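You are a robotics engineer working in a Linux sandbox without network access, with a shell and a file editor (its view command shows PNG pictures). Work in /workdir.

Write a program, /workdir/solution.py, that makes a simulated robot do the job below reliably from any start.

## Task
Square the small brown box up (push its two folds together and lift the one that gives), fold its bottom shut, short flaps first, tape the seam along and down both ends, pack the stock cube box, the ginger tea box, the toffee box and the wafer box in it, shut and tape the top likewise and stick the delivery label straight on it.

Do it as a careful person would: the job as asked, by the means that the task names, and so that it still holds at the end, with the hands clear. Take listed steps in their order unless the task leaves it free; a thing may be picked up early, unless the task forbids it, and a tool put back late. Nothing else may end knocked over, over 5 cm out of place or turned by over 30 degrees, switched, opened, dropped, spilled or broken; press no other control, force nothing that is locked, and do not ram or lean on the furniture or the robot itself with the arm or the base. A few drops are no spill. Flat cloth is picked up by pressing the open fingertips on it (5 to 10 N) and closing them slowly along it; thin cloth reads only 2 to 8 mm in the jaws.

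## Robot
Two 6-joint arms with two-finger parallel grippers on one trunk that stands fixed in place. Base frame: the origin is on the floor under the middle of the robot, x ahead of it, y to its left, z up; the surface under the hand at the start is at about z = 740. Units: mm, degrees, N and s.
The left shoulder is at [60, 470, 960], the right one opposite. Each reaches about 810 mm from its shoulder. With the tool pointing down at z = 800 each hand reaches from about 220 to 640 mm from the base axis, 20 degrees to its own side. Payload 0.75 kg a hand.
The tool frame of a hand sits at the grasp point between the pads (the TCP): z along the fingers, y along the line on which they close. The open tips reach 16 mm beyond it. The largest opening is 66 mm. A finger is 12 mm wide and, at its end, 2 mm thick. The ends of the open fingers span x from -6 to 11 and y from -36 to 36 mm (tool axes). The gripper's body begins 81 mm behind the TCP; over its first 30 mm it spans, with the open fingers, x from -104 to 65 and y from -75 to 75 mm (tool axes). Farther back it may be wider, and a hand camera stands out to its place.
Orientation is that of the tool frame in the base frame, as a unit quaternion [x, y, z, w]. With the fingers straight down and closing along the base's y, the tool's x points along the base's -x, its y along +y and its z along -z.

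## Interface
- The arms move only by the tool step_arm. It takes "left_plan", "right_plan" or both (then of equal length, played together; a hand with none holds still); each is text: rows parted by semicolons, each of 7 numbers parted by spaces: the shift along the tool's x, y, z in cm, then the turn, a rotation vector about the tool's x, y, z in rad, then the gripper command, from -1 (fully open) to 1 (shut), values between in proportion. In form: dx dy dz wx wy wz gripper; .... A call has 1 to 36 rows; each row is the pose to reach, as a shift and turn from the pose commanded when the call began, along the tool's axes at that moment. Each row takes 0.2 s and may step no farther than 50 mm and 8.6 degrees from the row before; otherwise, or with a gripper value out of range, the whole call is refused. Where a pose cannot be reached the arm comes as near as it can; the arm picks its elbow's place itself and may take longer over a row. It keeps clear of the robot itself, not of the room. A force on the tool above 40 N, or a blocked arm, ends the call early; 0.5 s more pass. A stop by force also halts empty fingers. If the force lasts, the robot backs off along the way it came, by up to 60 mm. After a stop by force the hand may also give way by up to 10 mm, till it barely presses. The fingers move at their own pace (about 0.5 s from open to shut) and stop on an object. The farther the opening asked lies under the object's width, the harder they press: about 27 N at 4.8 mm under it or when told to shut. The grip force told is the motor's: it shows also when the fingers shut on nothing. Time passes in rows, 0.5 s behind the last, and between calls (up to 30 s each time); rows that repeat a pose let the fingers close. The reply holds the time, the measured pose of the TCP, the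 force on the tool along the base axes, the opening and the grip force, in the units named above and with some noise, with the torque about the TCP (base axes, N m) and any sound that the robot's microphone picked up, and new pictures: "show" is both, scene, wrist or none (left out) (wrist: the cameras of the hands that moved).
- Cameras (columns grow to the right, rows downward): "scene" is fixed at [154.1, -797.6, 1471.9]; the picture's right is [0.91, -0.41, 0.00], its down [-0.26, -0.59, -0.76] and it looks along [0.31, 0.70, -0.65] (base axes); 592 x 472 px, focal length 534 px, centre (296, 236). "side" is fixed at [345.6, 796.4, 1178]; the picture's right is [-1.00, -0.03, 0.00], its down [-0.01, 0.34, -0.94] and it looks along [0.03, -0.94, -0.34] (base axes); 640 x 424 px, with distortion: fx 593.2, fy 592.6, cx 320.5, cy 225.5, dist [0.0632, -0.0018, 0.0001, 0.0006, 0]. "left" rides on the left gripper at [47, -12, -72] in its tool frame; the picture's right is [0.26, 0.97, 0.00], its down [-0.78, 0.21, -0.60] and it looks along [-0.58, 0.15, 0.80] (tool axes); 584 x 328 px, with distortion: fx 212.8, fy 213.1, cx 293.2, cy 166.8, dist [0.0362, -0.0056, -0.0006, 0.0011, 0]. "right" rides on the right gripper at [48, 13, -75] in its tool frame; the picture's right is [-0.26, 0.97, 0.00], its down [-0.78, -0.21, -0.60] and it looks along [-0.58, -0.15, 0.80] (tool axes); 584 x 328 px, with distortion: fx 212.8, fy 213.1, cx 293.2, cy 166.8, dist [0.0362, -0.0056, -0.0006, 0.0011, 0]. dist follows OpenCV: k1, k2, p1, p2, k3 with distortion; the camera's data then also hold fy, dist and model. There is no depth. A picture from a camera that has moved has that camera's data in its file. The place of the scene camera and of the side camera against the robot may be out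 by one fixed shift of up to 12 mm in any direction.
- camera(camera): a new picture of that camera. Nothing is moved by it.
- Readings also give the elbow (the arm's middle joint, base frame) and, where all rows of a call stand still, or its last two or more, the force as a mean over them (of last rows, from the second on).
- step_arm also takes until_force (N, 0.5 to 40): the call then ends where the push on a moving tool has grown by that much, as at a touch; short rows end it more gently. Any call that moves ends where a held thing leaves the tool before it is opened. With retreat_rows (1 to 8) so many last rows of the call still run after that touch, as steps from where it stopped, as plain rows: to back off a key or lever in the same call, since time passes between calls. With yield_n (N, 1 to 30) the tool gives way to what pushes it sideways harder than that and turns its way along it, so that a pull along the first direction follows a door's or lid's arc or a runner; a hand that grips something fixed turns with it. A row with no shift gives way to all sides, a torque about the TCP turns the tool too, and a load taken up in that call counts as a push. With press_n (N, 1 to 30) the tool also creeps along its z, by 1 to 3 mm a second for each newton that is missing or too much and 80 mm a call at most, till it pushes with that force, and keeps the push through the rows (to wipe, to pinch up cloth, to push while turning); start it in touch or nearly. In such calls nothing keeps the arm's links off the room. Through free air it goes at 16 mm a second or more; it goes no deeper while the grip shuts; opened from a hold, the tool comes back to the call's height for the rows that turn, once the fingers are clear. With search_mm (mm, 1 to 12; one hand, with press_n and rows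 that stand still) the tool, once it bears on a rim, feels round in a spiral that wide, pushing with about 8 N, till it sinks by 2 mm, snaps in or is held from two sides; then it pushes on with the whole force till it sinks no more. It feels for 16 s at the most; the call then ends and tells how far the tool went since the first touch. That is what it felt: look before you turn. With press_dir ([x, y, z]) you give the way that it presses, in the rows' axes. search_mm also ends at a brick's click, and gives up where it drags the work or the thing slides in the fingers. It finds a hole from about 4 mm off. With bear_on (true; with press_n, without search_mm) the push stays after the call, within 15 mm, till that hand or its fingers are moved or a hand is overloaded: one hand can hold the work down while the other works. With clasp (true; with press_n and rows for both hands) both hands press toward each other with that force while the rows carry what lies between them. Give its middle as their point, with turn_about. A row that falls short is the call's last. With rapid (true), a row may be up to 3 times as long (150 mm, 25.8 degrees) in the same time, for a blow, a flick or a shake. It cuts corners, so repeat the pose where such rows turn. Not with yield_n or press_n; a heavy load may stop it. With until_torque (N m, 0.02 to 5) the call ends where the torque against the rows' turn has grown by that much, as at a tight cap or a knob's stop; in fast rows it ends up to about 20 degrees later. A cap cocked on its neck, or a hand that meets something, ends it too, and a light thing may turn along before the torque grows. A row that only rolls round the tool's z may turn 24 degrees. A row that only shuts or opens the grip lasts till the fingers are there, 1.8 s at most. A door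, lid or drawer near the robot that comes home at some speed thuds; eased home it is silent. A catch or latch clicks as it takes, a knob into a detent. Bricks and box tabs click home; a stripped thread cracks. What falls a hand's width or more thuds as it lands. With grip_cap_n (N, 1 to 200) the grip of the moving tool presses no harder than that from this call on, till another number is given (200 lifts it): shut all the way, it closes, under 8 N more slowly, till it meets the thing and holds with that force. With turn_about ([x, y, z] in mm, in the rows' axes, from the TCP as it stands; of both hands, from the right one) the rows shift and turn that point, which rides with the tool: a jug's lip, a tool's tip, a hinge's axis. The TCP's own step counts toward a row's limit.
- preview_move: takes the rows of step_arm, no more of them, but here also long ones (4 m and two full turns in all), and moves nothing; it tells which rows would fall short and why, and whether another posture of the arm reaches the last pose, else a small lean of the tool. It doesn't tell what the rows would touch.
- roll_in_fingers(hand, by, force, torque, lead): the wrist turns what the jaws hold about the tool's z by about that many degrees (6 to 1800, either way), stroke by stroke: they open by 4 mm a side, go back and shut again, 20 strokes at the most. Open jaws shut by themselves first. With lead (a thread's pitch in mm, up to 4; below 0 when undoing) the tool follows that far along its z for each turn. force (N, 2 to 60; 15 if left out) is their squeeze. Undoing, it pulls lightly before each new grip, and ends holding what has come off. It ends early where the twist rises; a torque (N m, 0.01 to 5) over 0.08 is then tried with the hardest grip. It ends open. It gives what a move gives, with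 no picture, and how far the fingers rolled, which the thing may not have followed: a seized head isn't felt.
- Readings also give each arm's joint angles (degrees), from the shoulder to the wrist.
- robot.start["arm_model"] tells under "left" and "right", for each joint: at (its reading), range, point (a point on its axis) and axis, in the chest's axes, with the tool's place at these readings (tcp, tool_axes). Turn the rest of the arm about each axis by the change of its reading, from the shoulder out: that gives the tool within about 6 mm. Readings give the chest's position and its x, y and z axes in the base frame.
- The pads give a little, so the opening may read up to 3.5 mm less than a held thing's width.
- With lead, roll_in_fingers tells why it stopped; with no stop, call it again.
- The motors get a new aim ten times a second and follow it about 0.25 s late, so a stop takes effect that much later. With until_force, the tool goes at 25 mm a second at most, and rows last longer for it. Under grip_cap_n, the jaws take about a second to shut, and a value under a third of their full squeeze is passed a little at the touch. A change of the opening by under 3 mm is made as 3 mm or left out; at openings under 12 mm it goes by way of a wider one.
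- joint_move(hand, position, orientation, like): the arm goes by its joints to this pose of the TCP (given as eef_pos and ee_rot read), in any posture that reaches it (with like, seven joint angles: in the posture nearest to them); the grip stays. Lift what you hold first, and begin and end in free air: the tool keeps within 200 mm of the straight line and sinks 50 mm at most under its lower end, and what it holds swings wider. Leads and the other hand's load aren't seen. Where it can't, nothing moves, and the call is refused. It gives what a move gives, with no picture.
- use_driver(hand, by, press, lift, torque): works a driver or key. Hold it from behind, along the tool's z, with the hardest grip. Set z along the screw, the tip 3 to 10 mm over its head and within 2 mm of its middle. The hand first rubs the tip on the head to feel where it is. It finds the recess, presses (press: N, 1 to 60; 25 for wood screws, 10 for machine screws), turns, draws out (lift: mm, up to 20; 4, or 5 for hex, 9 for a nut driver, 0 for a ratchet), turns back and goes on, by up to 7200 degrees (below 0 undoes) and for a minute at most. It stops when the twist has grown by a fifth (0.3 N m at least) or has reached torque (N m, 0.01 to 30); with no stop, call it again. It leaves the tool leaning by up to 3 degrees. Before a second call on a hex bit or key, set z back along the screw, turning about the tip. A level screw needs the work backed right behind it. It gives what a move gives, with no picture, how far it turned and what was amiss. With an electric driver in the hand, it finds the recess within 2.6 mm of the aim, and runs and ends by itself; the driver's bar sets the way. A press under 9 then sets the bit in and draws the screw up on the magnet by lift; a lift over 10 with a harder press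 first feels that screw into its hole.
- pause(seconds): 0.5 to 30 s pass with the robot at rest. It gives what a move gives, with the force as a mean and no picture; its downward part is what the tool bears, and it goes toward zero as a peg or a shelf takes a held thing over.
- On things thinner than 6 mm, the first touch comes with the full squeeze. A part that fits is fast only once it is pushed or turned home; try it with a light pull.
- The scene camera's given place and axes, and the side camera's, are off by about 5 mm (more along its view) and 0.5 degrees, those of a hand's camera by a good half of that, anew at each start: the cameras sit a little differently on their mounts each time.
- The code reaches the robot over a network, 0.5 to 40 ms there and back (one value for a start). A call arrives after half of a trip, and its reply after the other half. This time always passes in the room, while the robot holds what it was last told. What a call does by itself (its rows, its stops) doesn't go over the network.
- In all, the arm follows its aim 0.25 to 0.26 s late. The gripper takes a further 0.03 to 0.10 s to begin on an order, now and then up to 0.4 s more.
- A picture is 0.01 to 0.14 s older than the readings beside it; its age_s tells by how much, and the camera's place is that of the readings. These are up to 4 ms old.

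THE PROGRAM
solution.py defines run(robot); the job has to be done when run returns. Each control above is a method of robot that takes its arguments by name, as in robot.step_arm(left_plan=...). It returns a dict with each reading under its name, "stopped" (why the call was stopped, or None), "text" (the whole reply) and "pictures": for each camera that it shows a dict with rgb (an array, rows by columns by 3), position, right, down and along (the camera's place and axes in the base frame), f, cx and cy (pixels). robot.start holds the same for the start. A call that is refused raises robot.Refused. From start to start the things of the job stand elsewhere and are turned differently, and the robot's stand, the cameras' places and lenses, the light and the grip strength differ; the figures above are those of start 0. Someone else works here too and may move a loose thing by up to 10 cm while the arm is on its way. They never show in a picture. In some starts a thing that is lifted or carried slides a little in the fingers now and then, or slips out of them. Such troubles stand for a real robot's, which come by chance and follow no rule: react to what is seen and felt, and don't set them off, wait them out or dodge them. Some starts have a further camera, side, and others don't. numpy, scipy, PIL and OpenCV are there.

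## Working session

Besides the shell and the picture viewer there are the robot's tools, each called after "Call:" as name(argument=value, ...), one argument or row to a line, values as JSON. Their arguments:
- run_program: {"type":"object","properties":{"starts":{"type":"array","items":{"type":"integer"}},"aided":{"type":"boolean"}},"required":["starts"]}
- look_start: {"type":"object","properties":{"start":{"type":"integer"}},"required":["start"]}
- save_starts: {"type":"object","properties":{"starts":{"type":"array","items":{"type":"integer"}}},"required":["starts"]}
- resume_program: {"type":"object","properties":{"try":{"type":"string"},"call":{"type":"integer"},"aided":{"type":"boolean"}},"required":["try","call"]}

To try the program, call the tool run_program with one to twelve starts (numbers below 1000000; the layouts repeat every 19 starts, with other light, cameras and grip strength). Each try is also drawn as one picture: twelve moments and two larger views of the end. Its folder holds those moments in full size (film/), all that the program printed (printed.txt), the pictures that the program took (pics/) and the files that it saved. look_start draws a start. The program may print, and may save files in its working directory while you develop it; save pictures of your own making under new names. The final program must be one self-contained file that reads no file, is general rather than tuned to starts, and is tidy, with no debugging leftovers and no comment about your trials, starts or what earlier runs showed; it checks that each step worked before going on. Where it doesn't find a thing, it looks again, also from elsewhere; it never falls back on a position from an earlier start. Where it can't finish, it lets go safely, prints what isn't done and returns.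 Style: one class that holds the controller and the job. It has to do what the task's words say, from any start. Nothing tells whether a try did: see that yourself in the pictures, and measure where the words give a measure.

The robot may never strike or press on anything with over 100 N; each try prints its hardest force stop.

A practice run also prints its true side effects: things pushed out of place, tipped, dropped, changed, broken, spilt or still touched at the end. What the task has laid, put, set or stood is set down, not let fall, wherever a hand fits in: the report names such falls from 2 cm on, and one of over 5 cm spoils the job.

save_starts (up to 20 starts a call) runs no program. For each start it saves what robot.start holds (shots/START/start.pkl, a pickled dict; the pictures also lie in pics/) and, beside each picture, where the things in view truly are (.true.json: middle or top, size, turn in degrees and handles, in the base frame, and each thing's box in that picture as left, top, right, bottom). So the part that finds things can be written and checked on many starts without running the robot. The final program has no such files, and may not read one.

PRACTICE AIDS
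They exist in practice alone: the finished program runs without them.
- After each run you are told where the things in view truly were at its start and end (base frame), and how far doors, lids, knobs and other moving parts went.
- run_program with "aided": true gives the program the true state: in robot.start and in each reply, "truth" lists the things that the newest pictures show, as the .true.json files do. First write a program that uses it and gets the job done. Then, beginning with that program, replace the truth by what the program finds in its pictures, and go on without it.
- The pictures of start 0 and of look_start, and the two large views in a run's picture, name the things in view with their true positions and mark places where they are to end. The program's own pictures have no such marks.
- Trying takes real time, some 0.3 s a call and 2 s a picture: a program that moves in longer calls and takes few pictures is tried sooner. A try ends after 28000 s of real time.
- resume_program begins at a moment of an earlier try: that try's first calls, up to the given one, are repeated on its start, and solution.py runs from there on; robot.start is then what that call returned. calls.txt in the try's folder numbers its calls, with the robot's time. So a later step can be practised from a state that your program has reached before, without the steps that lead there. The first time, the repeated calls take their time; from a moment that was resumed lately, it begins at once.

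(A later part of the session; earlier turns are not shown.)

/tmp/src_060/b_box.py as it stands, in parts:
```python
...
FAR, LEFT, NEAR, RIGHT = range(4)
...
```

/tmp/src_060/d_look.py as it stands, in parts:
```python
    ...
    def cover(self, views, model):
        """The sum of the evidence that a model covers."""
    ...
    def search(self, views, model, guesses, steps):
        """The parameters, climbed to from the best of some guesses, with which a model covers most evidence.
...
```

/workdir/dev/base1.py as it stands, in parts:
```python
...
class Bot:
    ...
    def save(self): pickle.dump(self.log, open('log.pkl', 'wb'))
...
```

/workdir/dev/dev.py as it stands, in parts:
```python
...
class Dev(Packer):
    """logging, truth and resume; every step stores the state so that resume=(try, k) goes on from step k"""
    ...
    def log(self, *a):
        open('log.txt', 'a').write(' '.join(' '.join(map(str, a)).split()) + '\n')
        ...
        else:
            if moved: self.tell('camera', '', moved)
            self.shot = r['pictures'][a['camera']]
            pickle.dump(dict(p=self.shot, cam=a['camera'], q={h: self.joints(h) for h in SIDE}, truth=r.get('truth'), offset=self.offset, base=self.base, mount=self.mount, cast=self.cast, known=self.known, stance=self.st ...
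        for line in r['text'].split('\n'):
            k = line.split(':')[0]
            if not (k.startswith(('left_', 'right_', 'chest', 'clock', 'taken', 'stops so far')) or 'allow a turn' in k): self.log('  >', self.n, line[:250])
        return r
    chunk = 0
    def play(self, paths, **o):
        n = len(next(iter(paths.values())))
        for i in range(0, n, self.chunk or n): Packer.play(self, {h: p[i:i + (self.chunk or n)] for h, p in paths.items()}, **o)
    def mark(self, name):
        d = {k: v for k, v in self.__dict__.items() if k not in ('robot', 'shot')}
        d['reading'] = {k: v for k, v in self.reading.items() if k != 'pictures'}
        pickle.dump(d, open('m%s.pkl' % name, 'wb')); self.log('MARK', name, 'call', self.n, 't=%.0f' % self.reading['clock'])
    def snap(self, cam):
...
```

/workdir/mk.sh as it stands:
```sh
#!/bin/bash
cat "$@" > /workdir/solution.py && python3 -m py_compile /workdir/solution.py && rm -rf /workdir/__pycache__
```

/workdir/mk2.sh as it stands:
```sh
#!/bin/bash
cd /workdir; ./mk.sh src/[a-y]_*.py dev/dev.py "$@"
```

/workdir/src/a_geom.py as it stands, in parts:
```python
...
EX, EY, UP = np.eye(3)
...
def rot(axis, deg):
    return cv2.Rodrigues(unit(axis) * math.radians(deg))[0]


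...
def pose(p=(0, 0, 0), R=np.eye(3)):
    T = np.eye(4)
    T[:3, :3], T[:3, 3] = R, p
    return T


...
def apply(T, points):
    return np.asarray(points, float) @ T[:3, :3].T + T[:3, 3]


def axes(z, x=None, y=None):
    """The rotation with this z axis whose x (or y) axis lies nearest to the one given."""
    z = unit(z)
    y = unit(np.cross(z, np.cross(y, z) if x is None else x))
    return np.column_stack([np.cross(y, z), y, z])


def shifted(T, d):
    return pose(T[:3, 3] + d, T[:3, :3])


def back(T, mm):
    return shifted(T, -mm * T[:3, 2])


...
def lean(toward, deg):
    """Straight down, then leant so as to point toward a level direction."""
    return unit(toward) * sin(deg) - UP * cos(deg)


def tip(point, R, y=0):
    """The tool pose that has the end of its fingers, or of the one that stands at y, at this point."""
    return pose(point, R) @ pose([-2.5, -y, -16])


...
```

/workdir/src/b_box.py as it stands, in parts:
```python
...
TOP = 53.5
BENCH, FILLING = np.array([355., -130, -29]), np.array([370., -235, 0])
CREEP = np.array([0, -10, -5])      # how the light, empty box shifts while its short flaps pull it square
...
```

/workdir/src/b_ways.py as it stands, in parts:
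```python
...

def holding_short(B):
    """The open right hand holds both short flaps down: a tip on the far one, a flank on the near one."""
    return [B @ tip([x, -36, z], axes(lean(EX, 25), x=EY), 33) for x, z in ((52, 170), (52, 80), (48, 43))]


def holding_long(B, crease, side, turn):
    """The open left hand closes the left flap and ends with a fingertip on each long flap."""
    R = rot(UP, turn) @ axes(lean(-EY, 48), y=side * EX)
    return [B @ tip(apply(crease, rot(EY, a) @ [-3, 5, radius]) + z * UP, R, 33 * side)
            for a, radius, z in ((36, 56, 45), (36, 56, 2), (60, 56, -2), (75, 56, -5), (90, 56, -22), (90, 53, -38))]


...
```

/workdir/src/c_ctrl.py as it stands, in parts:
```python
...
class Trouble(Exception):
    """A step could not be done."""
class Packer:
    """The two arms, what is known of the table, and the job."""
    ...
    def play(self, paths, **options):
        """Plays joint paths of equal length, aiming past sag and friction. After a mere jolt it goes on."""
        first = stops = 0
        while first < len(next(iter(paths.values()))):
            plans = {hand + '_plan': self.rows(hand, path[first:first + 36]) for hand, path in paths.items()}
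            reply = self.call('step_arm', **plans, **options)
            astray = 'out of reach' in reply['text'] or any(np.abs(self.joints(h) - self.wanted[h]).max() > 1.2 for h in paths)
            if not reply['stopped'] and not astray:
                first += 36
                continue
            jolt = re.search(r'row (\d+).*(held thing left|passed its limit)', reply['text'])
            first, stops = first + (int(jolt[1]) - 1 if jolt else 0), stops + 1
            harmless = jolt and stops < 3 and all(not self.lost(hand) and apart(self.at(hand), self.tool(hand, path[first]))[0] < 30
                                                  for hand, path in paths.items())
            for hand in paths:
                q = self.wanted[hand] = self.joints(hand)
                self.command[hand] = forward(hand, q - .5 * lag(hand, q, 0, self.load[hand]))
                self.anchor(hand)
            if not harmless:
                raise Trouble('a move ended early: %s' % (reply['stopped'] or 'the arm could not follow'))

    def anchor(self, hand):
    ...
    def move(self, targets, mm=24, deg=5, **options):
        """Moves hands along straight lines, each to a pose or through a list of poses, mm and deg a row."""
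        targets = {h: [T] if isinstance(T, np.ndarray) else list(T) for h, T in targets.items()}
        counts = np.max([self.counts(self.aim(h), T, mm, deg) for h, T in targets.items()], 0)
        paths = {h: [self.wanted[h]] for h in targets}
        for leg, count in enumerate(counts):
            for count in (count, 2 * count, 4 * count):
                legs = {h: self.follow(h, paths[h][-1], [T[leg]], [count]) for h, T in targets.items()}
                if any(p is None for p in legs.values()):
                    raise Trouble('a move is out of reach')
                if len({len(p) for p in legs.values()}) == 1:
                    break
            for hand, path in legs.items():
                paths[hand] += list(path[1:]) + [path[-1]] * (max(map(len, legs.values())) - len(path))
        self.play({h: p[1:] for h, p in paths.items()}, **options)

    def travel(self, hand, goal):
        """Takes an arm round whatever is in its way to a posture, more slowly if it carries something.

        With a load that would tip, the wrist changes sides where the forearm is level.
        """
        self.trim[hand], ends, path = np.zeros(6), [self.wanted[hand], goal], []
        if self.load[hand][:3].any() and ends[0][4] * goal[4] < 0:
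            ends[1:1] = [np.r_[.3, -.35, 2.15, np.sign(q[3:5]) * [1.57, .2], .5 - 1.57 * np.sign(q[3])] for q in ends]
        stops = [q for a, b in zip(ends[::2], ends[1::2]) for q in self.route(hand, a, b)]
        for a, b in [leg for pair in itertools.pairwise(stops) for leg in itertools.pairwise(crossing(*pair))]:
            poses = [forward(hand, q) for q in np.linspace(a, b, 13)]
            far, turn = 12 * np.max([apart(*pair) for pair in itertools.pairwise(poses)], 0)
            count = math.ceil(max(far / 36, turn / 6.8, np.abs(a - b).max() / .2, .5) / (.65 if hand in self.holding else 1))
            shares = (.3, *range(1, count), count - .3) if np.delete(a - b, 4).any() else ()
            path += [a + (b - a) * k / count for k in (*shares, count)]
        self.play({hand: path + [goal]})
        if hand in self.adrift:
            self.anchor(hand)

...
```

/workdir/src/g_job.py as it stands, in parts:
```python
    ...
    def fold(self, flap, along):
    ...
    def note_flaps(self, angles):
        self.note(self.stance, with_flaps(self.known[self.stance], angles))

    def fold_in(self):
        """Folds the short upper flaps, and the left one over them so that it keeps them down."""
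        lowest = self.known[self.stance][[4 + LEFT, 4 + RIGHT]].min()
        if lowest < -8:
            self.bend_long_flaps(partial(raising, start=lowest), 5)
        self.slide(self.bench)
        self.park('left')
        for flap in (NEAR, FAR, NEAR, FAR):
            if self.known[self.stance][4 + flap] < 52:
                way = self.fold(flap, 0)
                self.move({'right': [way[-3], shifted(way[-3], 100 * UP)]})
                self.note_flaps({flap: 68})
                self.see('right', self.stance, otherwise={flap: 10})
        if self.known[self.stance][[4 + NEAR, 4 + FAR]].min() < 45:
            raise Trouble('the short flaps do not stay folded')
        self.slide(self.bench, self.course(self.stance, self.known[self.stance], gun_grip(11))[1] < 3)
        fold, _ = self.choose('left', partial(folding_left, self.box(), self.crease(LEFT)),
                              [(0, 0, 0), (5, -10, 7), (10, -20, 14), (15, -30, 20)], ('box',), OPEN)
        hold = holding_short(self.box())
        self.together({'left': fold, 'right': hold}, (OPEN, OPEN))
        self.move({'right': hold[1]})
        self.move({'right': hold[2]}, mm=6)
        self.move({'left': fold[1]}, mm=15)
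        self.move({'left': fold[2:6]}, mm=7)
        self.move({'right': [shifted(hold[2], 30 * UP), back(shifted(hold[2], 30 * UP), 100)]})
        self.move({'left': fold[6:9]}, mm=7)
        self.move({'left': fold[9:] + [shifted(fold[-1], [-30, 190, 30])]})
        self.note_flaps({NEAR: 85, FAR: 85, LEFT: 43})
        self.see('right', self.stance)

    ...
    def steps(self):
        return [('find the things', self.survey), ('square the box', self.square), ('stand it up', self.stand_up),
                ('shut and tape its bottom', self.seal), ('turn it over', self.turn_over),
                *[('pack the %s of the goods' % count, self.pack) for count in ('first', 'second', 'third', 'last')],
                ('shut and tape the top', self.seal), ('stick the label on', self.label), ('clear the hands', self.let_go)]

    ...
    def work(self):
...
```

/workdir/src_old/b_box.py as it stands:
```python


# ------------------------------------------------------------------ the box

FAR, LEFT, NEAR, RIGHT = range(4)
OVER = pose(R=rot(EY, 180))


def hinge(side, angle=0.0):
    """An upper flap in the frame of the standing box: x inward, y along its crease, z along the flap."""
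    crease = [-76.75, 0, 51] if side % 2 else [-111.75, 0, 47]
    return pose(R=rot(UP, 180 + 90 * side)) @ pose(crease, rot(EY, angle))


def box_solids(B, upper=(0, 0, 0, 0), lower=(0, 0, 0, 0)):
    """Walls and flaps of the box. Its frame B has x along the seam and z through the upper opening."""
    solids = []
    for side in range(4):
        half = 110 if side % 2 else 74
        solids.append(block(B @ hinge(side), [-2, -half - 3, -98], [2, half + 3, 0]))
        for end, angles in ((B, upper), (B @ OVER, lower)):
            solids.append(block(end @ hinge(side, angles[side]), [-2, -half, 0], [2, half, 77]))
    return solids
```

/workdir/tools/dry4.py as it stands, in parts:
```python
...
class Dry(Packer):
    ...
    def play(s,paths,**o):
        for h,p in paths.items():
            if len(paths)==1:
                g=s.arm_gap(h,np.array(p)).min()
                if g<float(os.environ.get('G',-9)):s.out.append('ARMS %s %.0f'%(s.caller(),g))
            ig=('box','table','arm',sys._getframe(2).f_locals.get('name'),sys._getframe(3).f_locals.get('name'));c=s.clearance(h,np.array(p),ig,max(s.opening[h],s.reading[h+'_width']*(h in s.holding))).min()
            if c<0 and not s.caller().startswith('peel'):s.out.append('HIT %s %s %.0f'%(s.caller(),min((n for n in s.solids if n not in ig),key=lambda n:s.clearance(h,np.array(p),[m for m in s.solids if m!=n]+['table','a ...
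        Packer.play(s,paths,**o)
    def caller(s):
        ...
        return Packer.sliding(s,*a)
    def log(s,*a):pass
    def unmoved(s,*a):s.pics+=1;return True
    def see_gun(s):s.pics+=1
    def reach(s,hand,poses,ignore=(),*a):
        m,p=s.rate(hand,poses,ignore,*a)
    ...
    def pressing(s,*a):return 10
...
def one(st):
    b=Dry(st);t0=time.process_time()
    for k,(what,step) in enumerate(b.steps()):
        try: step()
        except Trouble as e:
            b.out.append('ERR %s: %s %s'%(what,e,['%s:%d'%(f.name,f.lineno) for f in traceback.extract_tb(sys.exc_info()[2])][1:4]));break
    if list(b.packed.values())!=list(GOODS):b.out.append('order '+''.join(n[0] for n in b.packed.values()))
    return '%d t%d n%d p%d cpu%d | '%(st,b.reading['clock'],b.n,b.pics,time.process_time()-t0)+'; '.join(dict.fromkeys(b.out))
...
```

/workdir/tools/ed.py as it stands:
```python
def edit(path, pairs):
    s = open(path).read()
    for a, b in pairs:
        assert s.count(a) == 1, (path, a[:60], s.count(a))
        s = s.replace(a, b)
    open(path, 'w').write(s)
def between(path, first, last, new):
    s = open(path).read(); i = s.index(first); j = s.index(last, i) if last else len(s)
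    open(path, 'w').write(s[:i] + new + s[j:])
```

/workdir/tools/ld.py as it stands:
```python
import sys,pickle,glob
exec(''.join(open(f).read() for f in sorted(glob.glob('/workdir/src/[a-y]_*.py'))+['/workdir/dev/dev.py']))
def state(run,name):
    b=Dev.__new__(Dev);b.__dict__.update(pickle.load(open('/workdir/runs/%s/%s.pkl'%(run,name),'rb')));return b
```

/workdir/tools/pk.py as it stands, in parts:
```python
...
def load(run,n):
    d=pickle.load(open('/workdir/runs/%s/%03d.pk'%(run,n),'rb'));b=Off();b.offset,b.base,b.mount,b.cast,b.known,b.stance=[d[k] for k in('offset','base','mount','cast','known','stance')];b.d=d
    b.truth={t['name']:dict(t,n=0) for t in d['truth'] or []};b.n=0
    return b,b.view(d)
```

```bash
cd /workdir && ./lg 063_start30 149 158 '  fit|take:|TROU|  >' | cut -c1-150; echo; ./lg 063_start13 124 157 '  fit|travel.*\| *$|TROU' | cut -c1-150; cat /tmp/dry.txt
```

```text
149 tape/take_gun:1628 R [330 -590 888] e[3 0 0] F[-1 0 -7] w21.8 red t [376 -577 897] y13 t78
150 reach/travel:950 R [387 -257 1110] e[0 0 -5] F[5 -1 -4] w21.8 red t [343 -252 1136] y158 t69
151 reach/travel:950 R [495 -322 1171] e[1 2 -6] F[5 0 -3] w21.8 red t [492 -325 1127] y108 t93
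152 reach/travel:950 R [476 -333 1141] e[8 -29 -29] F[3 0 -4] w21.8 red t [464 -330 1098] y111 t86
> 152 right hand out of reach, approached as far as the arm can: row 26 (row 26: the arm can't take that pose from this posture; short by 23.0 mm and 
153 travel/anchor:934 R [476 -334 1141] e[0 -1 0] F[2 0 -3] w21.8
155 let_go:1784 L [316 -78 999] e[1 1 -6] F[2 -5 -1] bbf 52 fbf 52 lbf 87
156 reach/travel:950 R [565 -443 1150] e[-1 -1 1] F[0 0 -2] w21.8 red t [534 -400 1158] y111 t64
157 reach/travel:950 R [443 -623 1041] e[-1 0 -1] F[-3 4 -3] w21.8 red t [472 -619 1080] y-4 t73
158 reach/travel:950 R [326 -590 889] e[-1 0 1] F[1 -1 -2] w21.8 red t [373 -576 897] y14 t78

fit 124 see/fit:1127 [ 362.5 -126.1 -16.9 9.2 2.3 4.2 -1.7 2.4] hits [107] of [110] doubt 1.0
SAW inverted [362 -126 -17 9 2 4 -2 2] error [1 1 1]
MARK 3 call 124
fit 126 see/fit:1127 [ 366.4 -130.1 -16.9 9.4 4.7 7.2 -2.2 3.4] hits [106] of [113] doubt 0.8
SAW inverted [366 -130 -17 9 5 7 -2 3] error [5 -3 1]
129 fold_in/fold:1549 R [247 -88 1000] e[0 0 0] F[1 1 2]
130 fold_in/fold:1550 R [297 -112 904] e[2 0 2] F[1 2 4] bbf -1 lw 87 rbf 118 small [387 -63 866] y158 t90
131 shut/fold_in:1566 R [309 -118 1028] e[2 0 -2] F[0 0 -2] rbf 60
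fit 133 see/fit:1127 [ 352.9 -131.8 -20.5 2.9 2.8 6.6 67.6 3. ] hits [110] of [117] doubt 0.5
SAW inverted [353 -132 -21 3 3 7 68 3] error [-2 2 1]
135 fold_in/fold:1549 R [475 -177 999] e[2 -2 -1] F[2 -1 2]
136 fold_in/fold:1550 R [422 -152 904] e[-2 2 2] F[-2 0 5] lbf 131 small [383 -64 866] y159 t90
137 shut/fold_in:1566 R [411 -148 1027] e[0 0 -3] F[0 -1 -2] lbf 67 small [385 -66 866] y158 t90
fit 139 see/fit:1127 [ 354.9 -137.3 -20.6 3.5 68. 6. 67.6 2.4] hits [92] of [114] doubt 0.7
SAW inverted [355 -137 -21 4 68 6 68 2] error [2 -1 1]
143 shut/fold_in:1576 R [355 -180 945] e[-1 -1 -2] F[0 0 2] w65.7
144 shut/fold_in:1577 R [357 -177 921] e[5 1 11] F[2 1 20] w65.4 lbf 85 rbf 74 small [376 -60 866] y159 t90
145 shut/fold_in:1578 L [377 -65 1014] e[-1 1 4] F[0 -1 2]
146 shut/fold_in:1579 L [362 -121 999] e[6 3 23] F[-4 10 9] bbf 2 btf 4 fbf 15 small [373 -65 866] y159 t90
147 shut/fold_in:1580 R [312 -163 1028] e[0 0 -3] F[1 0 -2] w65.7 ftf -3
148 shut/fold_in:1581 L [353 -149 991] e[6 -2 72] F[-5 15 26] btf 19 ftf -10 small [365 -87 865] y159 t91
149 shut/fold_in:1582 L [335 84 1077] e[2 -1 -2] F[4 -3 1] btf 6 fbf 4 lbf 73 rbf 60 small [365 -81 866] y157 t90
150 see/travel:1121 R [133 -276 1082] e[2 0 0] F[-1 2 2] w65.7 ftf -2
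fit 151 see/fit:1127 [ 332.8 -142.5 -24.5 1.2 85. 43. 85. -2.8] hits [75] of [125] doubt 0.6
SAW inverted [333 -143 -24 1 85 43 85 -3] error [0 8 -1]
154 shut/fold:1549 R [345 -250 1004] e[0 0 0] F[0 0 1]
155 shut/fold:1550 R [374 -195 996] e[3 -3 68] F[-4 -5 0] btf -6 lbf 67 lw 89 small [389 -28 866] y158 t90
> 155 stopped in row 17 (right hand): the force on the tool passed its limit at 44 N (the readings are from after the stop)
156 fold/anchor:917 R [374 -195 997] e[0 0 1] F[-1 -1 3]
multiprocessing.pool.RemoteTraceback: 
"""
Traceback (most recent call last):
  File "/workdir/tools/dry4.py", line 79, in one
    try: step()
         ~~~~^^
  File "<string>", line 1481, in square
  File "<string>", line 1055, in search
  File "<string>", line 1055, in <genexpr>
  File "<string>", line 1053, in worth
  File "<string>", line 1040, in cover
  File "<string>", line 1035, in drawn
  File "<string>", line 303, in project
KeyError: 'focus'
"""

The above exception was the direct cause of the following exception:

Traceback (most recent call last):
  File "/workdir/tools/dry4.py", line 87, in <module>
    for r in P.imap(one,[int(a) for a in sys.argv[1:]] or range(19)):print(r,flush=True)
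             ~~~~~~^^^^^^^^^^^^^^^^^^^^^^^^^^^^^^^^^^^^^^^^^^^^^^^^^
KeyError: 'focus'
```

```bash
cd /workdir && cat > /tmp/s.py <<'E'
import re,glob
for f in sorted(glob.glob('runs/0[56]*/log.txt')):
    L=[l for l in open(f) if re.match(r'\d+ seal/shut/fold_in/move',l)]
    for i,l in enumerate(L):
        if ' L [' in l and ' R [' in L[i-1] and i+3<len(L) and ' L [' in L[i+1] and ' R [' in L[i+2]:
            h=L[i-1]; g=lambda m:' '.join(re.findall(r'\b[lrf][bt]f \d\d+',m))
            print(f[5:-8].replace('start',''),h.split()[0],*re.search(r'(\d+)\] (e\[.*?\]) (F\[.*?\])',h).groups(),g(h),'|',re.search(r'e\[\S+ \S+ (\S+)\]',L[i+1])[1],g(L[i+1]),'|',g(L[i+2]))
E
python3 /tmp/s.py | awk '!s[$1 $3]++' | cut -c1-130 | sed 's/bf//g; s/tf//g'
```

```text
060_27 125 913 e[2 -1 3] F[4 1 5] l 95 r 87 | 9 f 37 | l 88 r 82
060_27 128 1027 e[-1 0 -3] F[0 -1 -2] l 88 r 82 | -4 f 41 r 83 | l 63
060_27 522 848 e[8 6 12] F[4 -1 5] l 84 r 85 | 23  | l 63 r 64
060_30 111 912 e[2 -1 2] F[2 0 6] l 92 r 88 | 9 f 39 | l 88 r 83
060_7 104 912 e[2 -1 2] F[2 1 4] l 94 r 93 | 4 f 44 | l 89 r 84
061_7 96 916 e[2 -1 6] F[2 0 6] l 90 r 85 | 5 f 43 | 
062_7 95 912 e[1 -1 2] F[3 0 5] l 94 r 90 | 4 f 44 | l 89 r 84
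063_13 144 921 e[5 1 11] F[2 1 20] l 85 r 74 | 23 f 15 | 
063_17 152 913 e[3 -1 3] F[3 1 6] l 90 r 84 | 7 f 41 | 
063_27 128 912 e[2 -1 2] F[2 -1 5] l 95 r 88 | 9 f 38 | l 88 r 83
063_30 121 912 e[3 -1 3] F[2 1 5] l 92 r 87 | 11 f 37 l 94 | l 88 r 82
063_35 109 912 e[3 -1 2] F[2 -0 4] l 98 r 94 | 11 f 35 | l 88 r 81
063_7 97 920 e[4 1 10] F[2 1 18] l 85 r 83 | 14 f 32 l 94 r 88 | l 88 r 83
```

```bash
cd /workdir && cat > /tmp/v.py <<'E'
exec(open('/workdir/tools/ld.py').read())
import json
from PIL import Image
S=pickle.load(open('/workdir/shots/0/start.pkl','rb'));p=S['pictures']['side']
T=pose(S['left_eef_pos'],Rotation.from_quat(S['left_ee_rot']).as_matrix())
def pr(P):
    d=apply(T,P)-p['position'];z=d@p['along'];return np.c_[p['cx']+p['f']*(d@p['right'])/z,p['cy']+p['f']*(d@p['down'])/z]
c=pr([[-20,0,-80]])[0].astype(int);k=4
im=cv2.resize(p['rgb'][c[1]-95:c[1]+95,c[0]-100:c[0]+100],None,fx=k,fy=k,interpolation=cv2.INTER_CUBIC)
im=(255*(im/255.)**.6).astype(np.uint8)
for x in range(-100,61,20):
  for z in (16,-60,-80,-100,-120):
    u=(pr([[x,0,z]])[0]-c+[100,95])*k;cv2.circle(im,tuple(u.astype(int)),2,(255,0,0) if x else (0,255,0),-1)
Image.fromarray(im).save('/workdir/view/a.png')
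E
python3 /tmp/v.py
```

```text
(no output)
```

View /workdir/view/a.png

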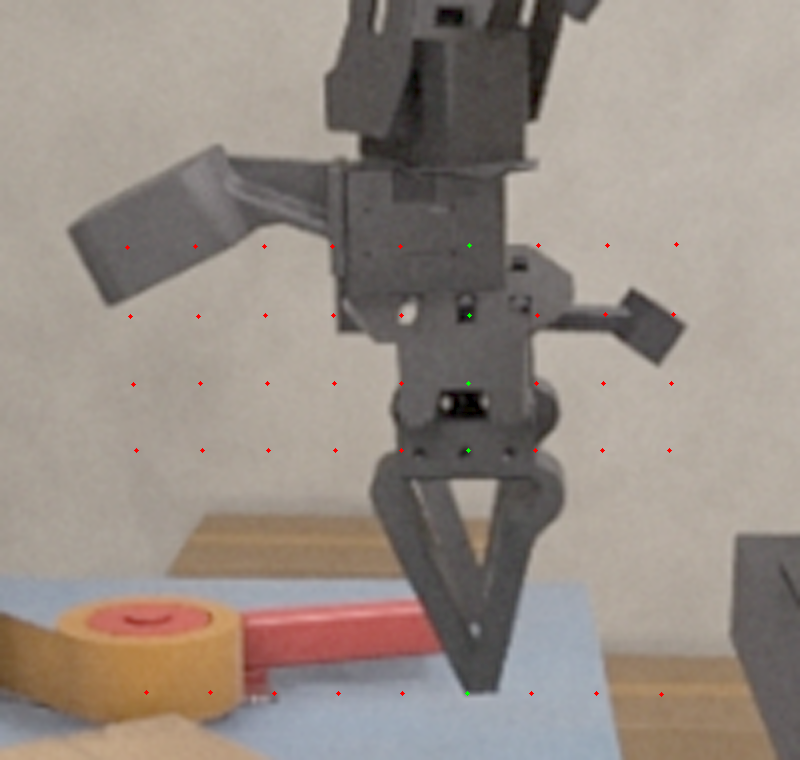

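```bash
cd /workdir; cat > /tmp/e.py <<'E'
exec(open('tools/ed.py').read())
between('src/b_ways.py','def holding_short','def holding_long','''def holding_short(B):
    """The open right hand holds both short flaps down: a tip on the far one, a flank on the near one.

    It comes down heeled over, so that its body passes inside the right flap.
    """
    return [B @ tip([x, -36, z], rot(EX, -heel) @ axes(lean(EX, 25), x=EY), 33)
            for x, z, heel in ((52, 170, 4), (52, 80, 8), (48, 42, 8), (48, 42, 0))]


''')
edit('src/g_job.py',[("self.move({'right': hold[2]}, mm=6)","self.move({'right': hold[2:]}, mm=6, deg=3)"),
("[shifted(hold[2], 30 * UP), back(shifted(hold[2], 30 * UP), 100)]","[shifted(hold[3], 30 * UP), back(shifted(hold[3], 30 * UP), 100)]"),
("""        self.move({'left': fold[6:9]}, mm=7)
        self.move({'left': fold[9:] + [shifted(fold[-1], [-30, 190, 30])]})
        self.note_flaps({NEAR: 85, FAR: 85, LEFT: 43})
""","""        self.move({'left': fold[6]}, mm=7)
        jammed = self.pressing('left', -UP) > 24
        self.move({'left': fold[11 if jammed else 7:]}, mm=7 if jammed else 10)
        self.move({'left': shifted(fold[-1], [-30, 190, 30])})
        if jammed:
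            raise Trouble('the long flap has jammed on a short one')
        self.note_flaps({NEAR: 85, FAR: 85, LEFT: 43})
""")])
edit('tools/dry4.py',[("    def log(s,*a):pass\n","    def log(s,*a):pass\n    def search(s,v,m,g,st):return g[0]\n    def cover(s,*a):return 0\n")])
E
python3 /tmp/e.py; (python3 tools/dry4.py > /tmp/dry.txt 2>&1 &); grep -h "out of reach" runs/06[1-3]*/log.txt | cut -c1-200 | head; grep -c "wrist\|allow a turn" runs/063_start30/printed.txt; ls runs/063_start30 | grep -v '\.pk$'; ls tools
```

```text
> 152 right hand out of reach, approached as far as the arm can: row 26 (row 26: the arm can't take that pose from this posture; short by 23.0 mm and 7.0 degrees)
0
calls.txt
film
film.png
log.txt
m0.pkl
m1.pkl
m2.pkl
m3.pkl
m4.pkl
pics
printed.txt
solution.py
bench.py
crop.py
dry.py
dry2.py
dry3.py
dry4.py
ed.py
fitarm.py
fitarm2.py
fitkp.py
full.py
grip.py
gunfit.py
gunfit2.py
gunfit3.py
gunfit4.py
gunmap.py
gunv.py
lay.py
layouts.pkl
layouts.py
ld.py
mont.py
off.py
ov.py
pk.py
plot.py
pnp.py
sag.py
sag2.py
sag3.py
show.py
sub.py
t_cal.py
t_kin.py
t_rep.py
why.py
```

```bash
cd /workdir && cat > /tmp/e.py <<'E'
exec(open('tools/ed.py').read())
edit('src/c_ctrl.py',[
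('''aiming past sag and friction. After a mere jolt it goes on."""''','''aiming past sag and friction, and tells whether the arms kept to them.

        After a mere jolt it goes on.
        """'''),
("""            if not harmless:
                raise Trouble('a move ended early: %s' % (reply['stopped'] or 'the arm could not follow'))
""","""            if not reply['stopped']:
                return False
            if not harmless:
                raise Trouble('a move was %s' % reply['stopped'])
        return True
"""),
("""        self.play({h: p[1:] for h, p in paths.items()}, **options)
""","""        if not self.play({h: p[1:] for h, p in paths.items()}, **options):
            raise Trouble('an arm could not follow')
"""),
("def travel(self, hand, goal):","def travel(self, hand, goal, tries=3):"),
("""        self.play({hand: path + [goal]})
        if hand in self.adrift:""","""        if not self.play({hand: path + [goal]}):
            if tries == 1:
                raise Trouble('the %s arm could not follow' % hand)
            self.travel(hand, goal, tries - 1)
        elif hand in self.adrift:"""),
])
E
python3 /tmp/e.py; cat exp/e42.py; cat > exp/e43.py <<'E'
class X(Dev):
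    def roll(self, steps, *a, **k):
        if len(steps) == 1 and steps[0][0] == -90:
            for phi, z in ((102, 58), (102, 52), (92, 50)):
                for heel in (0, 3, 6, -3, -6):
                    self.log('PASS', phi, z, heel)
                    Dev.roll(self, [(20, 80, phi, 0, heel)], 14)
                    Dev.roll(self, [(20, z, phi, 0, heel), (-70, z, phi, 0, heel)])
                    Dev.roll(self, [(-70, 80, phi, 0, heel)], 14)
        Dev.roll(self, steps, *a, **k)
def run(robot):
    X(robot, resume=('060_start7', 3), last=3, once=True).work()
E
sleep 200; cat /tmp/dry.txt | cut -c1-300
```

```text
def run(robot):
    Dev(robot, resume=('060_start7', 3)).work()
0 t1093 n356 p74 cpu30 | bench [355 -130 -32]; drag 130 [-28 28]->[466 -245 -54]; tof->[463 40]
1 t1038 n324 p69 cpu23 | bench [355 -130 -32]
2 t1099 n343 p72 cpu26 | bench [355 -130 -32]; drag -130 [-49 49]->[345 -231 -95]; sto->[265 80]; r waf[24, 28, -1]
3 t1064 n336 p71 cpu26 | bench [355 -130 -32]; fill [355 -220 0]; l sto[12, -9, -1]
4 t1083 n340 p71 cpu30 | bench [355 -130 -32]; fill [370 -205 0]
5 t1112 n345 p72 cpu27 | bench [355 -130 -32]; fill [355 -220 0]; sto->[265 80]; slide-turn_over
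6 t1174 n380 p77 cpu26 | bench [355 -130 -32]; drag 130 [100 0]->[374 -252 -92]; sto->[445 160]; tof->[490 280]; slide-turn_over
7 t1051 n326 p69 cpu20 | bench [355 -130 -32]
8 t1158 n378 p78 cpu27 | bench [355 -130 -32]; l tof[0, 9, 1]; tof->[400 120]; sto->[490 280]; slide-turn_over; slide-peel
9 t1054 n333 p71 cpu20 | bench [355 -130 -32]; sto->[288 80]
10 t1023 n318 p69 cpu20 | bench [355 -130 -32]; fill [370 -220 0]
11 t1100 n344 p72 cpu36 | bench [355 -130 -32]; fill [400 -190 6]; drag -130 [-40 0]->[359 -170 -97]; gin->[490 320]; r tap[11, 76, 0, 0]; turn_over:1510 l m4(e4 c4)
12 t1046 n323 p69 cpu19 | bench [355 -130 -32]; fill [370 -220 0]; sto->[265 80]; turn_over:1510 l m3(e4 c4)
13 t1128 n353 p73 cpu24 | bench [355 -130 -32]; drag -130 [-71 71]->[373 -242 -84]; tof->[445 0]; sto->[400 80]; slide-turn_over
```

```bash
cd /workdir && sed -i "s/    X(robot, resume=('060_start7', 3), last=3, once=True).work()/    b = X(robot, resume=('060_start7', 3), last=4, once=True); b.bench = np.array([355., -130, -32]); b.work()/" exp/e43.py && sed -i 's/np.array(\[355., -130, -29\])/np.array([355., -130, -31])/' src/b_box.py && ./mk2.sh exp/e43.py; sleep 60; tail -5 /tmp/dry.txt | cut -c1-300
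```

```text
13 t1128 n353 p73 cpu24 | bench [355 -130 -32]; drag -130 [-71 71]->[373 -242 -84]; tof->[445 0]; sto->[400 80]; slide-turn_over
14 t1062 n338 p71 cpu30 | bench [355 -130 -32]; fill [355 -205 0]; l tof[24, 9, -1]
15 t1110 n363 p75 cpu22 | bench [355 -130 -32]; fill [370 -220 0]; drag -130 [40 0]->[306 -267 -86]; sto->[265 80]; tof->[490 120]; slide-turn_over
16 t1162 n368 p75 cpu53 | bench [385 -130 -32]; fill [400 -235 6]; waf->[383 200]; fold:1581 r m4(e2 c143); slide-turn_over; r sto[36, 28, 1]; take_gun:1676 r m3(e17 c9)
17 t1086 n352 p74 cpu28 | bench [355 -130 -32]; drag -130 [-71 71]->[401 -155 -99]; tof->[400 120]; sto->[490 280]
```

Call:
resume_program(
  try="060_start7",
  call=75,
  aided=true,
)

```text
start 7: the program ran to its end; ended at 215 s after 4 calls; force stops 0; side effects: none; picture: runs/064_start7/film.png
truly, at the start (base frame, mm): small brown box middle [319.0, -153.0, 742.0], turned -80.0 degrees; stock cube box middle [330.0, 60.0, 755.0], turned -93.0 degrees; small brown box inside top [275.0, -161.0, 818.0], turned -80.0 degrees; ginger tea box middle [304.0, 259.0, 760.0], turned 74.0 degrees; toffee box middle [448.0, 64.0, 756.0], turned -40.0 degrees; wafer box middle [456.0, 219.0, 759.0], turned 21.0 degrees; delivery label middle [598.0, 136.0, 815.0], turned -113.0 degrees; small brown box left wall middle [313.0, -118.0, 748.0], turned to 2.0 degrees (shut 90.0, open 0.0); small brown box left top flap middle [397.0, -103.0, 748.0], turned to 0.0 degrees (shut 90.0, open 0.0); small brown box left bottom flap middle [229.0, -133.0, 748.0], turned to 0.0 degrees (shut 90.0, open 0.0); small brown box front top flap middle [407.0, -137.0, 742.0], turned to 0.0 degrees (shut 90.0, open 0.0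); small brown box front bottom flap middle [232.0, -169.0, 742.0], turned to 0.0 degrees (shut 90.0, open 0.0); small brown box back wall middle [346.0, -300.0, 751.0], turned to 178.0 degrees (shut 90.0, open 0.0); small brown box back top flap middle [433.0, -285.0, 751.0], turned to 0.0 degrees (shut 90.0, open 0.0); label feeder middle [622.0, 126.0, 777.0], turned -113.0 degrees; small brown box back bottom flap middle [258.0, -316.0, 751.0], turned to 0.0 degrees (shut 90.0, open 0.0)
truly, at the end (base frame, mm): small brown box middle [390.0, -57.0, 866.0], turned 162.0 degrees; stock cube box middle [331.0, 55.0, 755.0], turned -93.0 degrees; ginger tea box middle [304.0, 259.0, 760.0], turned 74.0 degrees; toffee box middle [448.0, 64.0, 756.0], turned -40.0 degrees; wafer box middle [456.0, 219.0, 759.0], turned 21.0 degrees; delivery label middle [598.0, 136.0, 815.0], turned -113.0 degrees; small brown box back bottom flap middle [321.0, -195.0, 955.0], turned to 0.3 degrees (shut 90.0, open 0.0); small brown box back wall middle [321.0, -195.0, 866.0], turned to 99.0 degrees (shut 90.0, open 0.0); small brown box right bottom flap middle [249.0, -91.0, 951.0], turned to 0.0 degrees (shut 90.0, open 0.0); small brown box left bottom flap middle [462.0, -161.0, 951.0], turned to 0.0 degrees (shut 90.0, open 0.0); small brown box right wall middle [249.0, -92.0, 866.0], turned to 81.0 degrees (shut 90.0, open 0.0); small brown box front bottom flap middle [389.0, -58.0, 955.0], turned to 1.2 degrees (shut 90.0, open 0.0); small brown box back top flap middle [321.0, -195.0, 778.0], turned to 0.0 degrees (shut 90.0, open 0.0); small brown box left wall middle [462.0, -161.0, 866.0], turned to 81.0 degrees (shut 90.0, open 0.0); small brown box right top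 flap middle [249.0, -91.0, 782.0], turned to 0.0 degrees (shut 90.0, open 0.0); small brown box left top flap middle [462.0, -161.0, 782.0], turned to -0.0 degrees (shut 90.0, open 0.0)
truly, parts that move: small brown box left wall turns from 90 (shut) to 0 (open) degrees: 2 at the start, 2 to 81 on the way, 81 at the end; small brown box left top flap turns from 90 (shut) to 0 (open) degrees: 0 at the start, 0 to 0 on the way, -0 at the end; small brown box left bottom flap turns from 90 (shut) to 0 (open) degrees: 0 at the start, 0 to 0 on the way, 0 at the end; small brown box front top flap turns from 90 (shut) to 0 (open) degrees: 0 at the start, 0 to 0 on the way, 0 at the end; small brown box front bottom flap turns from 90 (shut) to 0 (open) degrees: 0 at the start, 0 to 1.2 on the way, 1.2 at the end; small brown box back wall turns from 90 (shut) to 0 (open) degrees: 178 at the start, 99 to 178 on the way, 99 at the end; small brown box back top flap turns from 90 (shut) to 0 (open) degrees: 0 at the start, 0 to 0 on the way, 0 at the end; small brown box back bottom flap turns from 90 (shut) to 0 (open) degrees: 0 at the start, 0 to 0.3 on the way, 0.3 at the end
Could not shut and tape its bottom: the right arm could not follow.
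```

```bash
cd /workdir && cat runs/064_start7/log.txt | cut -c1-330; grep MARK runs/060_start7/log.txt; head -3 runs/062_start7/log.txt | cut -c1-200; head -3 runs/062_start7/calls.txt; sed -n 74,77p runs/060_start7/calls.txt
```

```text
MARK 3 call 75 t=211
76 seal/see/travel:1159 t=213 | R [248 -311 1085] e[0 1 -2] F[1 -0 1] w65.7 |
77 seal/see/travel/travel:972 t=214 | R [248 -311 1085] e[0 1 -2] F[-0 -1 2] w65.7 |
78 seal/see/travel/travel/travel:972 t=215 | R [248 -311 1085] e[0 1 -2] F[-0 0 1] w65.7 |
TROUBLE 78 shut and tape its bottom Trouble('the right arm could not follow') ['seal:1764', 'see:1954', 'see:1159', 'travel:972', 'travel:972', 'travel:971']
MARK 0 call 0 t=0
MARK 1 call 45 t=122
MARK 2 call 64 t=178
MARK 3 call 75 t=211
MARK 4 call 201 t=571
MARK 3 call 75 t=211
76 seal/see/travel:1121 t=213 | R [248 -311 1085] e[0 1 -2] F[1 -0 1] w65.7 |
fit 77 seal/see/fit:1127 [ 356.8 -121.8 -17.4 10.4 1.3 5.6 2. 0.5] hits [133] of [135] doubt 1.3
1 2.6 s step_arm
2 4.7 s step_arm
3 5.7 s step_arm
74 211.4 s step_arm
75 211.5 s camera
76 213.6 s step_arm
77 213.6 s camera
```

```bash
cd /workdir && cat > /tmp/e.py <<'E'
exec(open('tools/ed.py').read())
between('dev/dev.py','    chunk = 0','    def mark(','')
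edit('tools/dry4.py',[("        Packer.play(s,paths,**o)","        return Packer.play(s,paths,**o)")])
E
python3 /tmp/e.py; ./mk2.sh exp/e43.py
```

```text
(no output)
```

Call:
resume_program(
  try="060_start7",
  call=75,
  aided=true,
)

```text
start 7: the program ran to its end; ended at 510 s after 92 calls; force stops 0; side effects: order carton back bottom is still touched; order carton front bottom is still touched; picture: runs/065_start7/film.png
truly, at the start (base frame, mm): small brown box middle [319.0, -153.0, 742.0], turned -80.0 degrees; stock cube box middle [330.0, 60.0, 755.0], turned -93.0 degrees; small brown box inside top [275.0, -161.0, 818.0], turned -80.0 degrees; ginger tea box middle [304.0, 259.0, 760.0], turned 74.0 degrees; toffee box middle [448.0, 64.0, 756.0], turned -40.0 degrees; wafer box middle [456.0, 219.0, 759.0], turned 21.0 degrees; delivery label middle [598.0, 136.0, 815.0], turned -113.0 degrees; small brown box left wall middle [313.0, -118.0, 748.0], turned to 2.0 degrees (shut 90.0, open 0.0); small brown box left top flap middle [397.0, -103.0, 748.0], turned to 0.0 degrees (shut 90.0, open 0.0); small brown box left bottom flap middle [229.0, -133.0, 748.0], turned to 0.0 degrees (shut 90.0, open 0.0); small brown box front top flap middle [407.0, -137.0, 742.0], turned to 0.0 degrees (shut 90.0, open 0.0); small brown box front bottom flap middle [232.0, -169.0, 742.0], turned to 0.0 degrees (shut 90.0, open 0.0); small brown box back wall middle [346.0, -300.0, 751.0], turned to 178.0 degrees (shut 90.0, open 0.0); small brown box back top flap middle [433.0, -285.0, 751.0], turned to 0.0 degrees (shut 90.0, open 0.0); label feeder middle [622.0, 126.0, 777.0], turned -113.0 degrees; small brown box back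 bottom flap middle [258.0, -316.0, 751.0], turned to 0.0 degrees (shut 90.0, open 0.0)
truly, at the end (base frame, mm): small brown box middle [388.0, -78.0, 866.0], turned 141.0 degrees; stock cube box middle [331.0, 55.0, 755.0], turned -93.0 degrees; ginger tea box middle [304.0, 259.0, 760.0], turned 74.0 degrees; toffee box middle [448.0, 64.0, 756.0], turned -40.0 degrees; wafer box middle [456.0, 219.0, 759.0], turned 21.0 degrees; delivery label middle [598.0, 136.0, 815.0], turned -113.0 degrees; small brown box front bottom flap middle [364.0, -108.0, 917.0], turned to 89.8 degrees (shut 90.0, open 0.0); small brown box back bottom flap middle [314.0, -167.0, 917.0], turned to 89.9 degrees (shut 90.0, open 0.0); small brown box right bottom flap middle [282.0, -91.0, 913.0], turned to 89.7 degrees (shut 90.0, open 0.0); small brown box left bottom flap middle [396.0, -184.0, 913.0], turned to 89.7 degrees (shut 90.0, open 0.0); small brown box right wall middle [252.0, -67.0, 866.0], turned to 89.5 degrees (shut 90.0, open 0.0); small brown box left wall middle [426.0, -208.0, 866.0], turned to 89.5 degrees (shut 90.0, open 0.0); small brown box front top flap middle [388.0, -78.0, 778.0], turned to 0.2 degrees (shut 90.0, open 0.0); small brown box right top flap middle [252.0, -67.0, 782.0], turned to 0.0 degrees (shut 90.0, open 0.0); small brown box left top flap middle [426.0, -208.0, 782.0], turned to 0.0 degrees (shut 90.0, open 0.0); leaflet middle [823.0, -279.0, 873.0], turned -98.0 degrees
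truly, parts that move: small brown box left wall turns from 90 (shut) to 0 (open) degrees: 2 at the start, 2 to 89.7 on the way, 89.5 at the end; small brown box left top flap turns from 90 (shut) to 0 (open) degrees: 0 at the start, 0 to 0 on the way, 0 at the end; small brown box left bottom flap turns from 90 (shut) to 0 (open) degrees: 0 at the start, 0 to 122.2 on the way, 89.7 at the end; small brown box front top flap turns from 90 (shut) to 0 (open) degrees: 0 at the start, -0.8 to 3.1 on the way, 0.2 at the end; small brown box front bottom flap turns from 90 (shut) to 0 (open) degrees: 0 at the start, -1 to 90.3 on the way, 89.8 at the end; small brown box back wall turns from 90 (shut) to 0 (open) degrees: 178 at the start, 90.3 to 178 on the way, 90.5 at the end; small brown box back top flap turns from 90 (shut) to 0 (open) degrees: 0 at the start, -1.3 to 3 on the way, 1.5 at the end; small brown box back bottom flap turns from 90 (shut) to 0 (open) degrees: 0 at the start, -3.5 to 90.3 on the way, 89.9 at the end
Could not shut and tape its bottom: a move was stopped in row 5 (right hand): the held thing left the tool; the commanded pose is now the measured one.
```

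```bash
cd /workdir && ./lg 065_start7 90 112 '  fit|travel.*\| *$|TROU' | cut -c1-150; D='travel|fit|put|take|SAW|HUE|shut|let_go|TROU'; ./lt 065_start7 125 200 "$D" | cut -c1-150 | grep -v 'fk \[[-0-9]* [-0-9]* 7[0-9]\]$'
```

```text
90 shut/fold_in:1609 R [296 -111 1026] e[0 -2 -4] F[0 0 -2] rbf 63
fit 92 see/fit:1165 [ 349.2 -139.7 -37.6 3.4 1.3 4.2 67.9 -0.9] hits [104] of [111] doubt 0.5
SAW inverted [349 -140 -38 3 1 4 68 -1] error [4 6 0]
94 fold_in/fold:1592 R [452 -216 1000] e[1 0 0] F[1 1 1]
95 fold_in/fold:1593 R [409 -178 904] e[-2 3 2] F[-1 2 4] lbf 122 small [401 -91 867] y142 t90
96 shut/fold_in:1609 R [401 -172 1026] e[0 1 -4] F[0 0 -3] lbf 62 small [399 -92 866] y142 t90
fit 98 see/fit:1165 [ 350. -145.6 -38.1 3.1 68.1 4.2 67.9 -2.7] hits [103] of [124] doubt 0.6
SAW inverted [350 -146 -38 3 68 4 68 -3] error [1 4 0]
102 shut/fold_in:1619 R [338 -186 948] e[-1 -1 1] F[1 1 3]
103 shut/fold_in:1620 R [337 -183 910] e[2 -1 1] F[3 3 4] w65.7 bbf -4 lbf 98 rbf 91 small [390 -83 867] y142 t90
104 shut/fold_in:1621 L [377 -72 1008] e[0 -1 -2] F[1 -2 2] w65.3
105 shut/fold_in:1622 L [345 -120 985] e[4 2 9] F[-3 5 6] w65.3 btf 3 fbf 39
106 shut/fold_in:1623 R [303 -156 1025] e[1 0 -5] F[0 -1 -3] bbf -1 lbf 88 rbf 83 small [388 -85 866] y142 t90
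107 shut/fold_in:1624 L [336 -132 971] e[3 -1 10] F[-2 5 5] w65.3 fbf 54 rbf 86
108 shut/fold_in:1626 L [355 -107 1043] e[1 -1 -7] F[-3 4 -2] w65.3 btf 0 fbf 40 rbf 83 small [390 -81 866] y142 t90
109 shut/fold_in:1627 L [325 80 1078] e[2 -4 -2] F[4 -3 1] w65.3
fit 111 see/fit:1165 [ 341.8 -132.7 -37.5 2.1 85. 43.4 84.9 -3.5] hits [89] of [107] doubt 0.5
SAW inverted [342 -133 -38 2 85 43 85 -3] error [2 7 0]
164 camera red t [547 -231 897] y112 t102
> 165 stopped in row 5 (right hand): the held thing left the tool
```

```bash
cd /workdir && ./lg 065_start7 119 170 'take:|settle|  fit.*(unmoved|see/fit)' | cut -c1-150 | sed 's/F\[[-0-9 ]*\] //'
```

```text
119 see/travel:1159 R [232 -320 1080] e[0 0 -1] F[2 2 2]
fit 120 see/fit:1165 [ 339.9 -132.6 -39. -0.4 90.2 89.1 90.1 90.9] hits [107] of [111] doubt 0.5
SAW inverted [340 -133 -39 0 90 89 90 91] error [0 4 0]
121 see/travel:1159 R [453 -450 950] e[-1 1 2] F[-4 0 0]
fit 122 see/fit:1165 [ 512.1 -469.1 20.7] hits [96] of [109] doubt 0.4
SAW tape gun [512 -469 21] error [3 6 0]
123 reach/travel:988 R [475 -492 882] e[-1 0 1] w43.9
124 reach/travel:988 R [479 -501 876] e[-1 0 0] w43.9
fit 125 see/fit:1165 [ 511.9 -467.8 20.2] hits [128] of [131] doubt 0.1
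SAW tape gun [512 -468 20] error [3 7 -1]
126 reach/travel:988 R [477 -499 873] e[-2 0 -3] w43.9
127 take_gun/take:1268 R [478 -499 809] e[-1 0 1] w43.9
fit 129 take/unmoved:1270 [ 511.9 -467.4 20.3] hits [125] of [153] doubt 0.1
130 take_gun/take:1271 R [477 -499 765] e[-2 0 -1] w43.9
131 take/jaws:1272 R [477 -498 765] e[-2 1 -1] w21.8 g22 red t [508 -472 769] y20 t0
132 tape/take_gun:1685 R [418 -560 827] e[-2 -2 1] w21.8 red t [453 -541 833] y29 t65
133 tape/take_gun:1685 R [420 -563 885] e[-2 -1 -3] w21.8 red t [455 -547 889] y32 t78
134 reach/travel:988 R [540 -494 1115] e[1 2 -5] w21.8 red t [515 -476 1141] y106 t75
135 reach/travel:988 R [471 -316 1124] e[0 1 -7] w21.8 red t [463 -317 1083] y98 t92
136 reach/travel:988 R [541 -275 1161] e[-1 1 -6] w21.8 red t [526 -257 1129] y111 t98
137 reach/travel:988 R [576 -318 1022] e[-2 0 -3] w21.8 red t [559 -311 984] y127 t96
139 reach/travel:988 R [489 -333 1173] e[0 3 -7] w21.8 red t [492 -332 1131] y72 t106
140 reach/travel:988 R [497 -265 1139] e[-1 1 -5] w21.8 red t [466 -245 1117] y125 t84
141 reach/travel:988 R [470 -460 983] e[-2 0 -1] w21.8 red t [474 -444 1021] y56 t60
142 reach/travel:988 R [419 -562 886] e[-3 0 -1] w21.8 red t [451 -538 889] y43 t81
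143 put_back/put:1285 R [378 -500 767] e[-1 -1 1] w22.1 red t [408 -475 769] y20 t0
145 put_back/put:1287 R [478 -501 767] e[-1 -2 1] w21.8 red t [508 -476 769] y20 t0
146 put/jaws:1289 R [478 -501 766] e[-1 -2 0] w43.9 g0
147 put_back/put:1290 R [477 -498 873] e[-2 1 -3] w43.9
148 see/travel:1159 R [484 -472 905] e[-1 1 -3] F[5 0 -1]
fit 149 see/fit:1165 [ 510.8 -469.9 20. ] hits [141] of [143] doubt 0.2
SAW tape gun [511 -470 20] error [3 6 0]
150 reach/travel:988 R [476 -501 875] e[-2 0 0] w43.9
fit 151 see/fit:1165 [ 510.9 -469.8 19.8] hits [123] of [126] doubt 0.1
SAW tape gun [511 -470 20] error [3 6 0]
152 reach/travel:988 R [476 -501 875] e[-2 0 0] w43.9
153 take_gun/take:1268 R [477 -502 809] e[-1 -1 1] w43.9
fit 155 take/unmoved:1270 [ 511. -468.9 19.8] hits [115] of [163] doubt 0.1
156 take_gun/take:1271 R [478 -502 765] e[0 -1 -1] w43.9
157 take/jaws:1272 R [477 -502 765] e[0 -1 -1] w22.1 g22
158 tape/take_gun:1685 R [416 -562 828] e[-2 -1 1] w21.8 red t [451 -544 834] y28 t65
159 tape/take_gun:1685 R [417 -564 885] e[-3 0 -2] w21.8 red t [453 -548 889] y32 t78
160 reach/travel:988 R [534 -308 1116] e[0 2 -7] w21.8 red t [505 -286 1141] y110 t66
161 reach/travel:988 R [471 -327 1122] e[-1 1 -1] w28.1 red t [442 -252 1002] y112 t85
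162 reach/travel:988 R [566 -279 1167] e[0 1 -6] w21.8 small [388 -77 866] y141 t90 red t [564 -216 1033] y102 t102
163 reach/travel:988 R [577 -318 1022] e[-1 0 -3] w23.8
164 camera red t [547 -231 897] y112 t102
165 reach/travel:988 R [572 -322 1091] e[82 17 -90] F[0 1 0]
> 165 stopped in row 5 (right hand): the held thing left the tool
166 travel/anchor:969 R [572 -322 1091] e[0 0 0] F[0 -1 -2]
TROUBLE 166 shut and tape its bottom Trouble('a move was stopped in row 5 (right hand): the held thing left the tool
```

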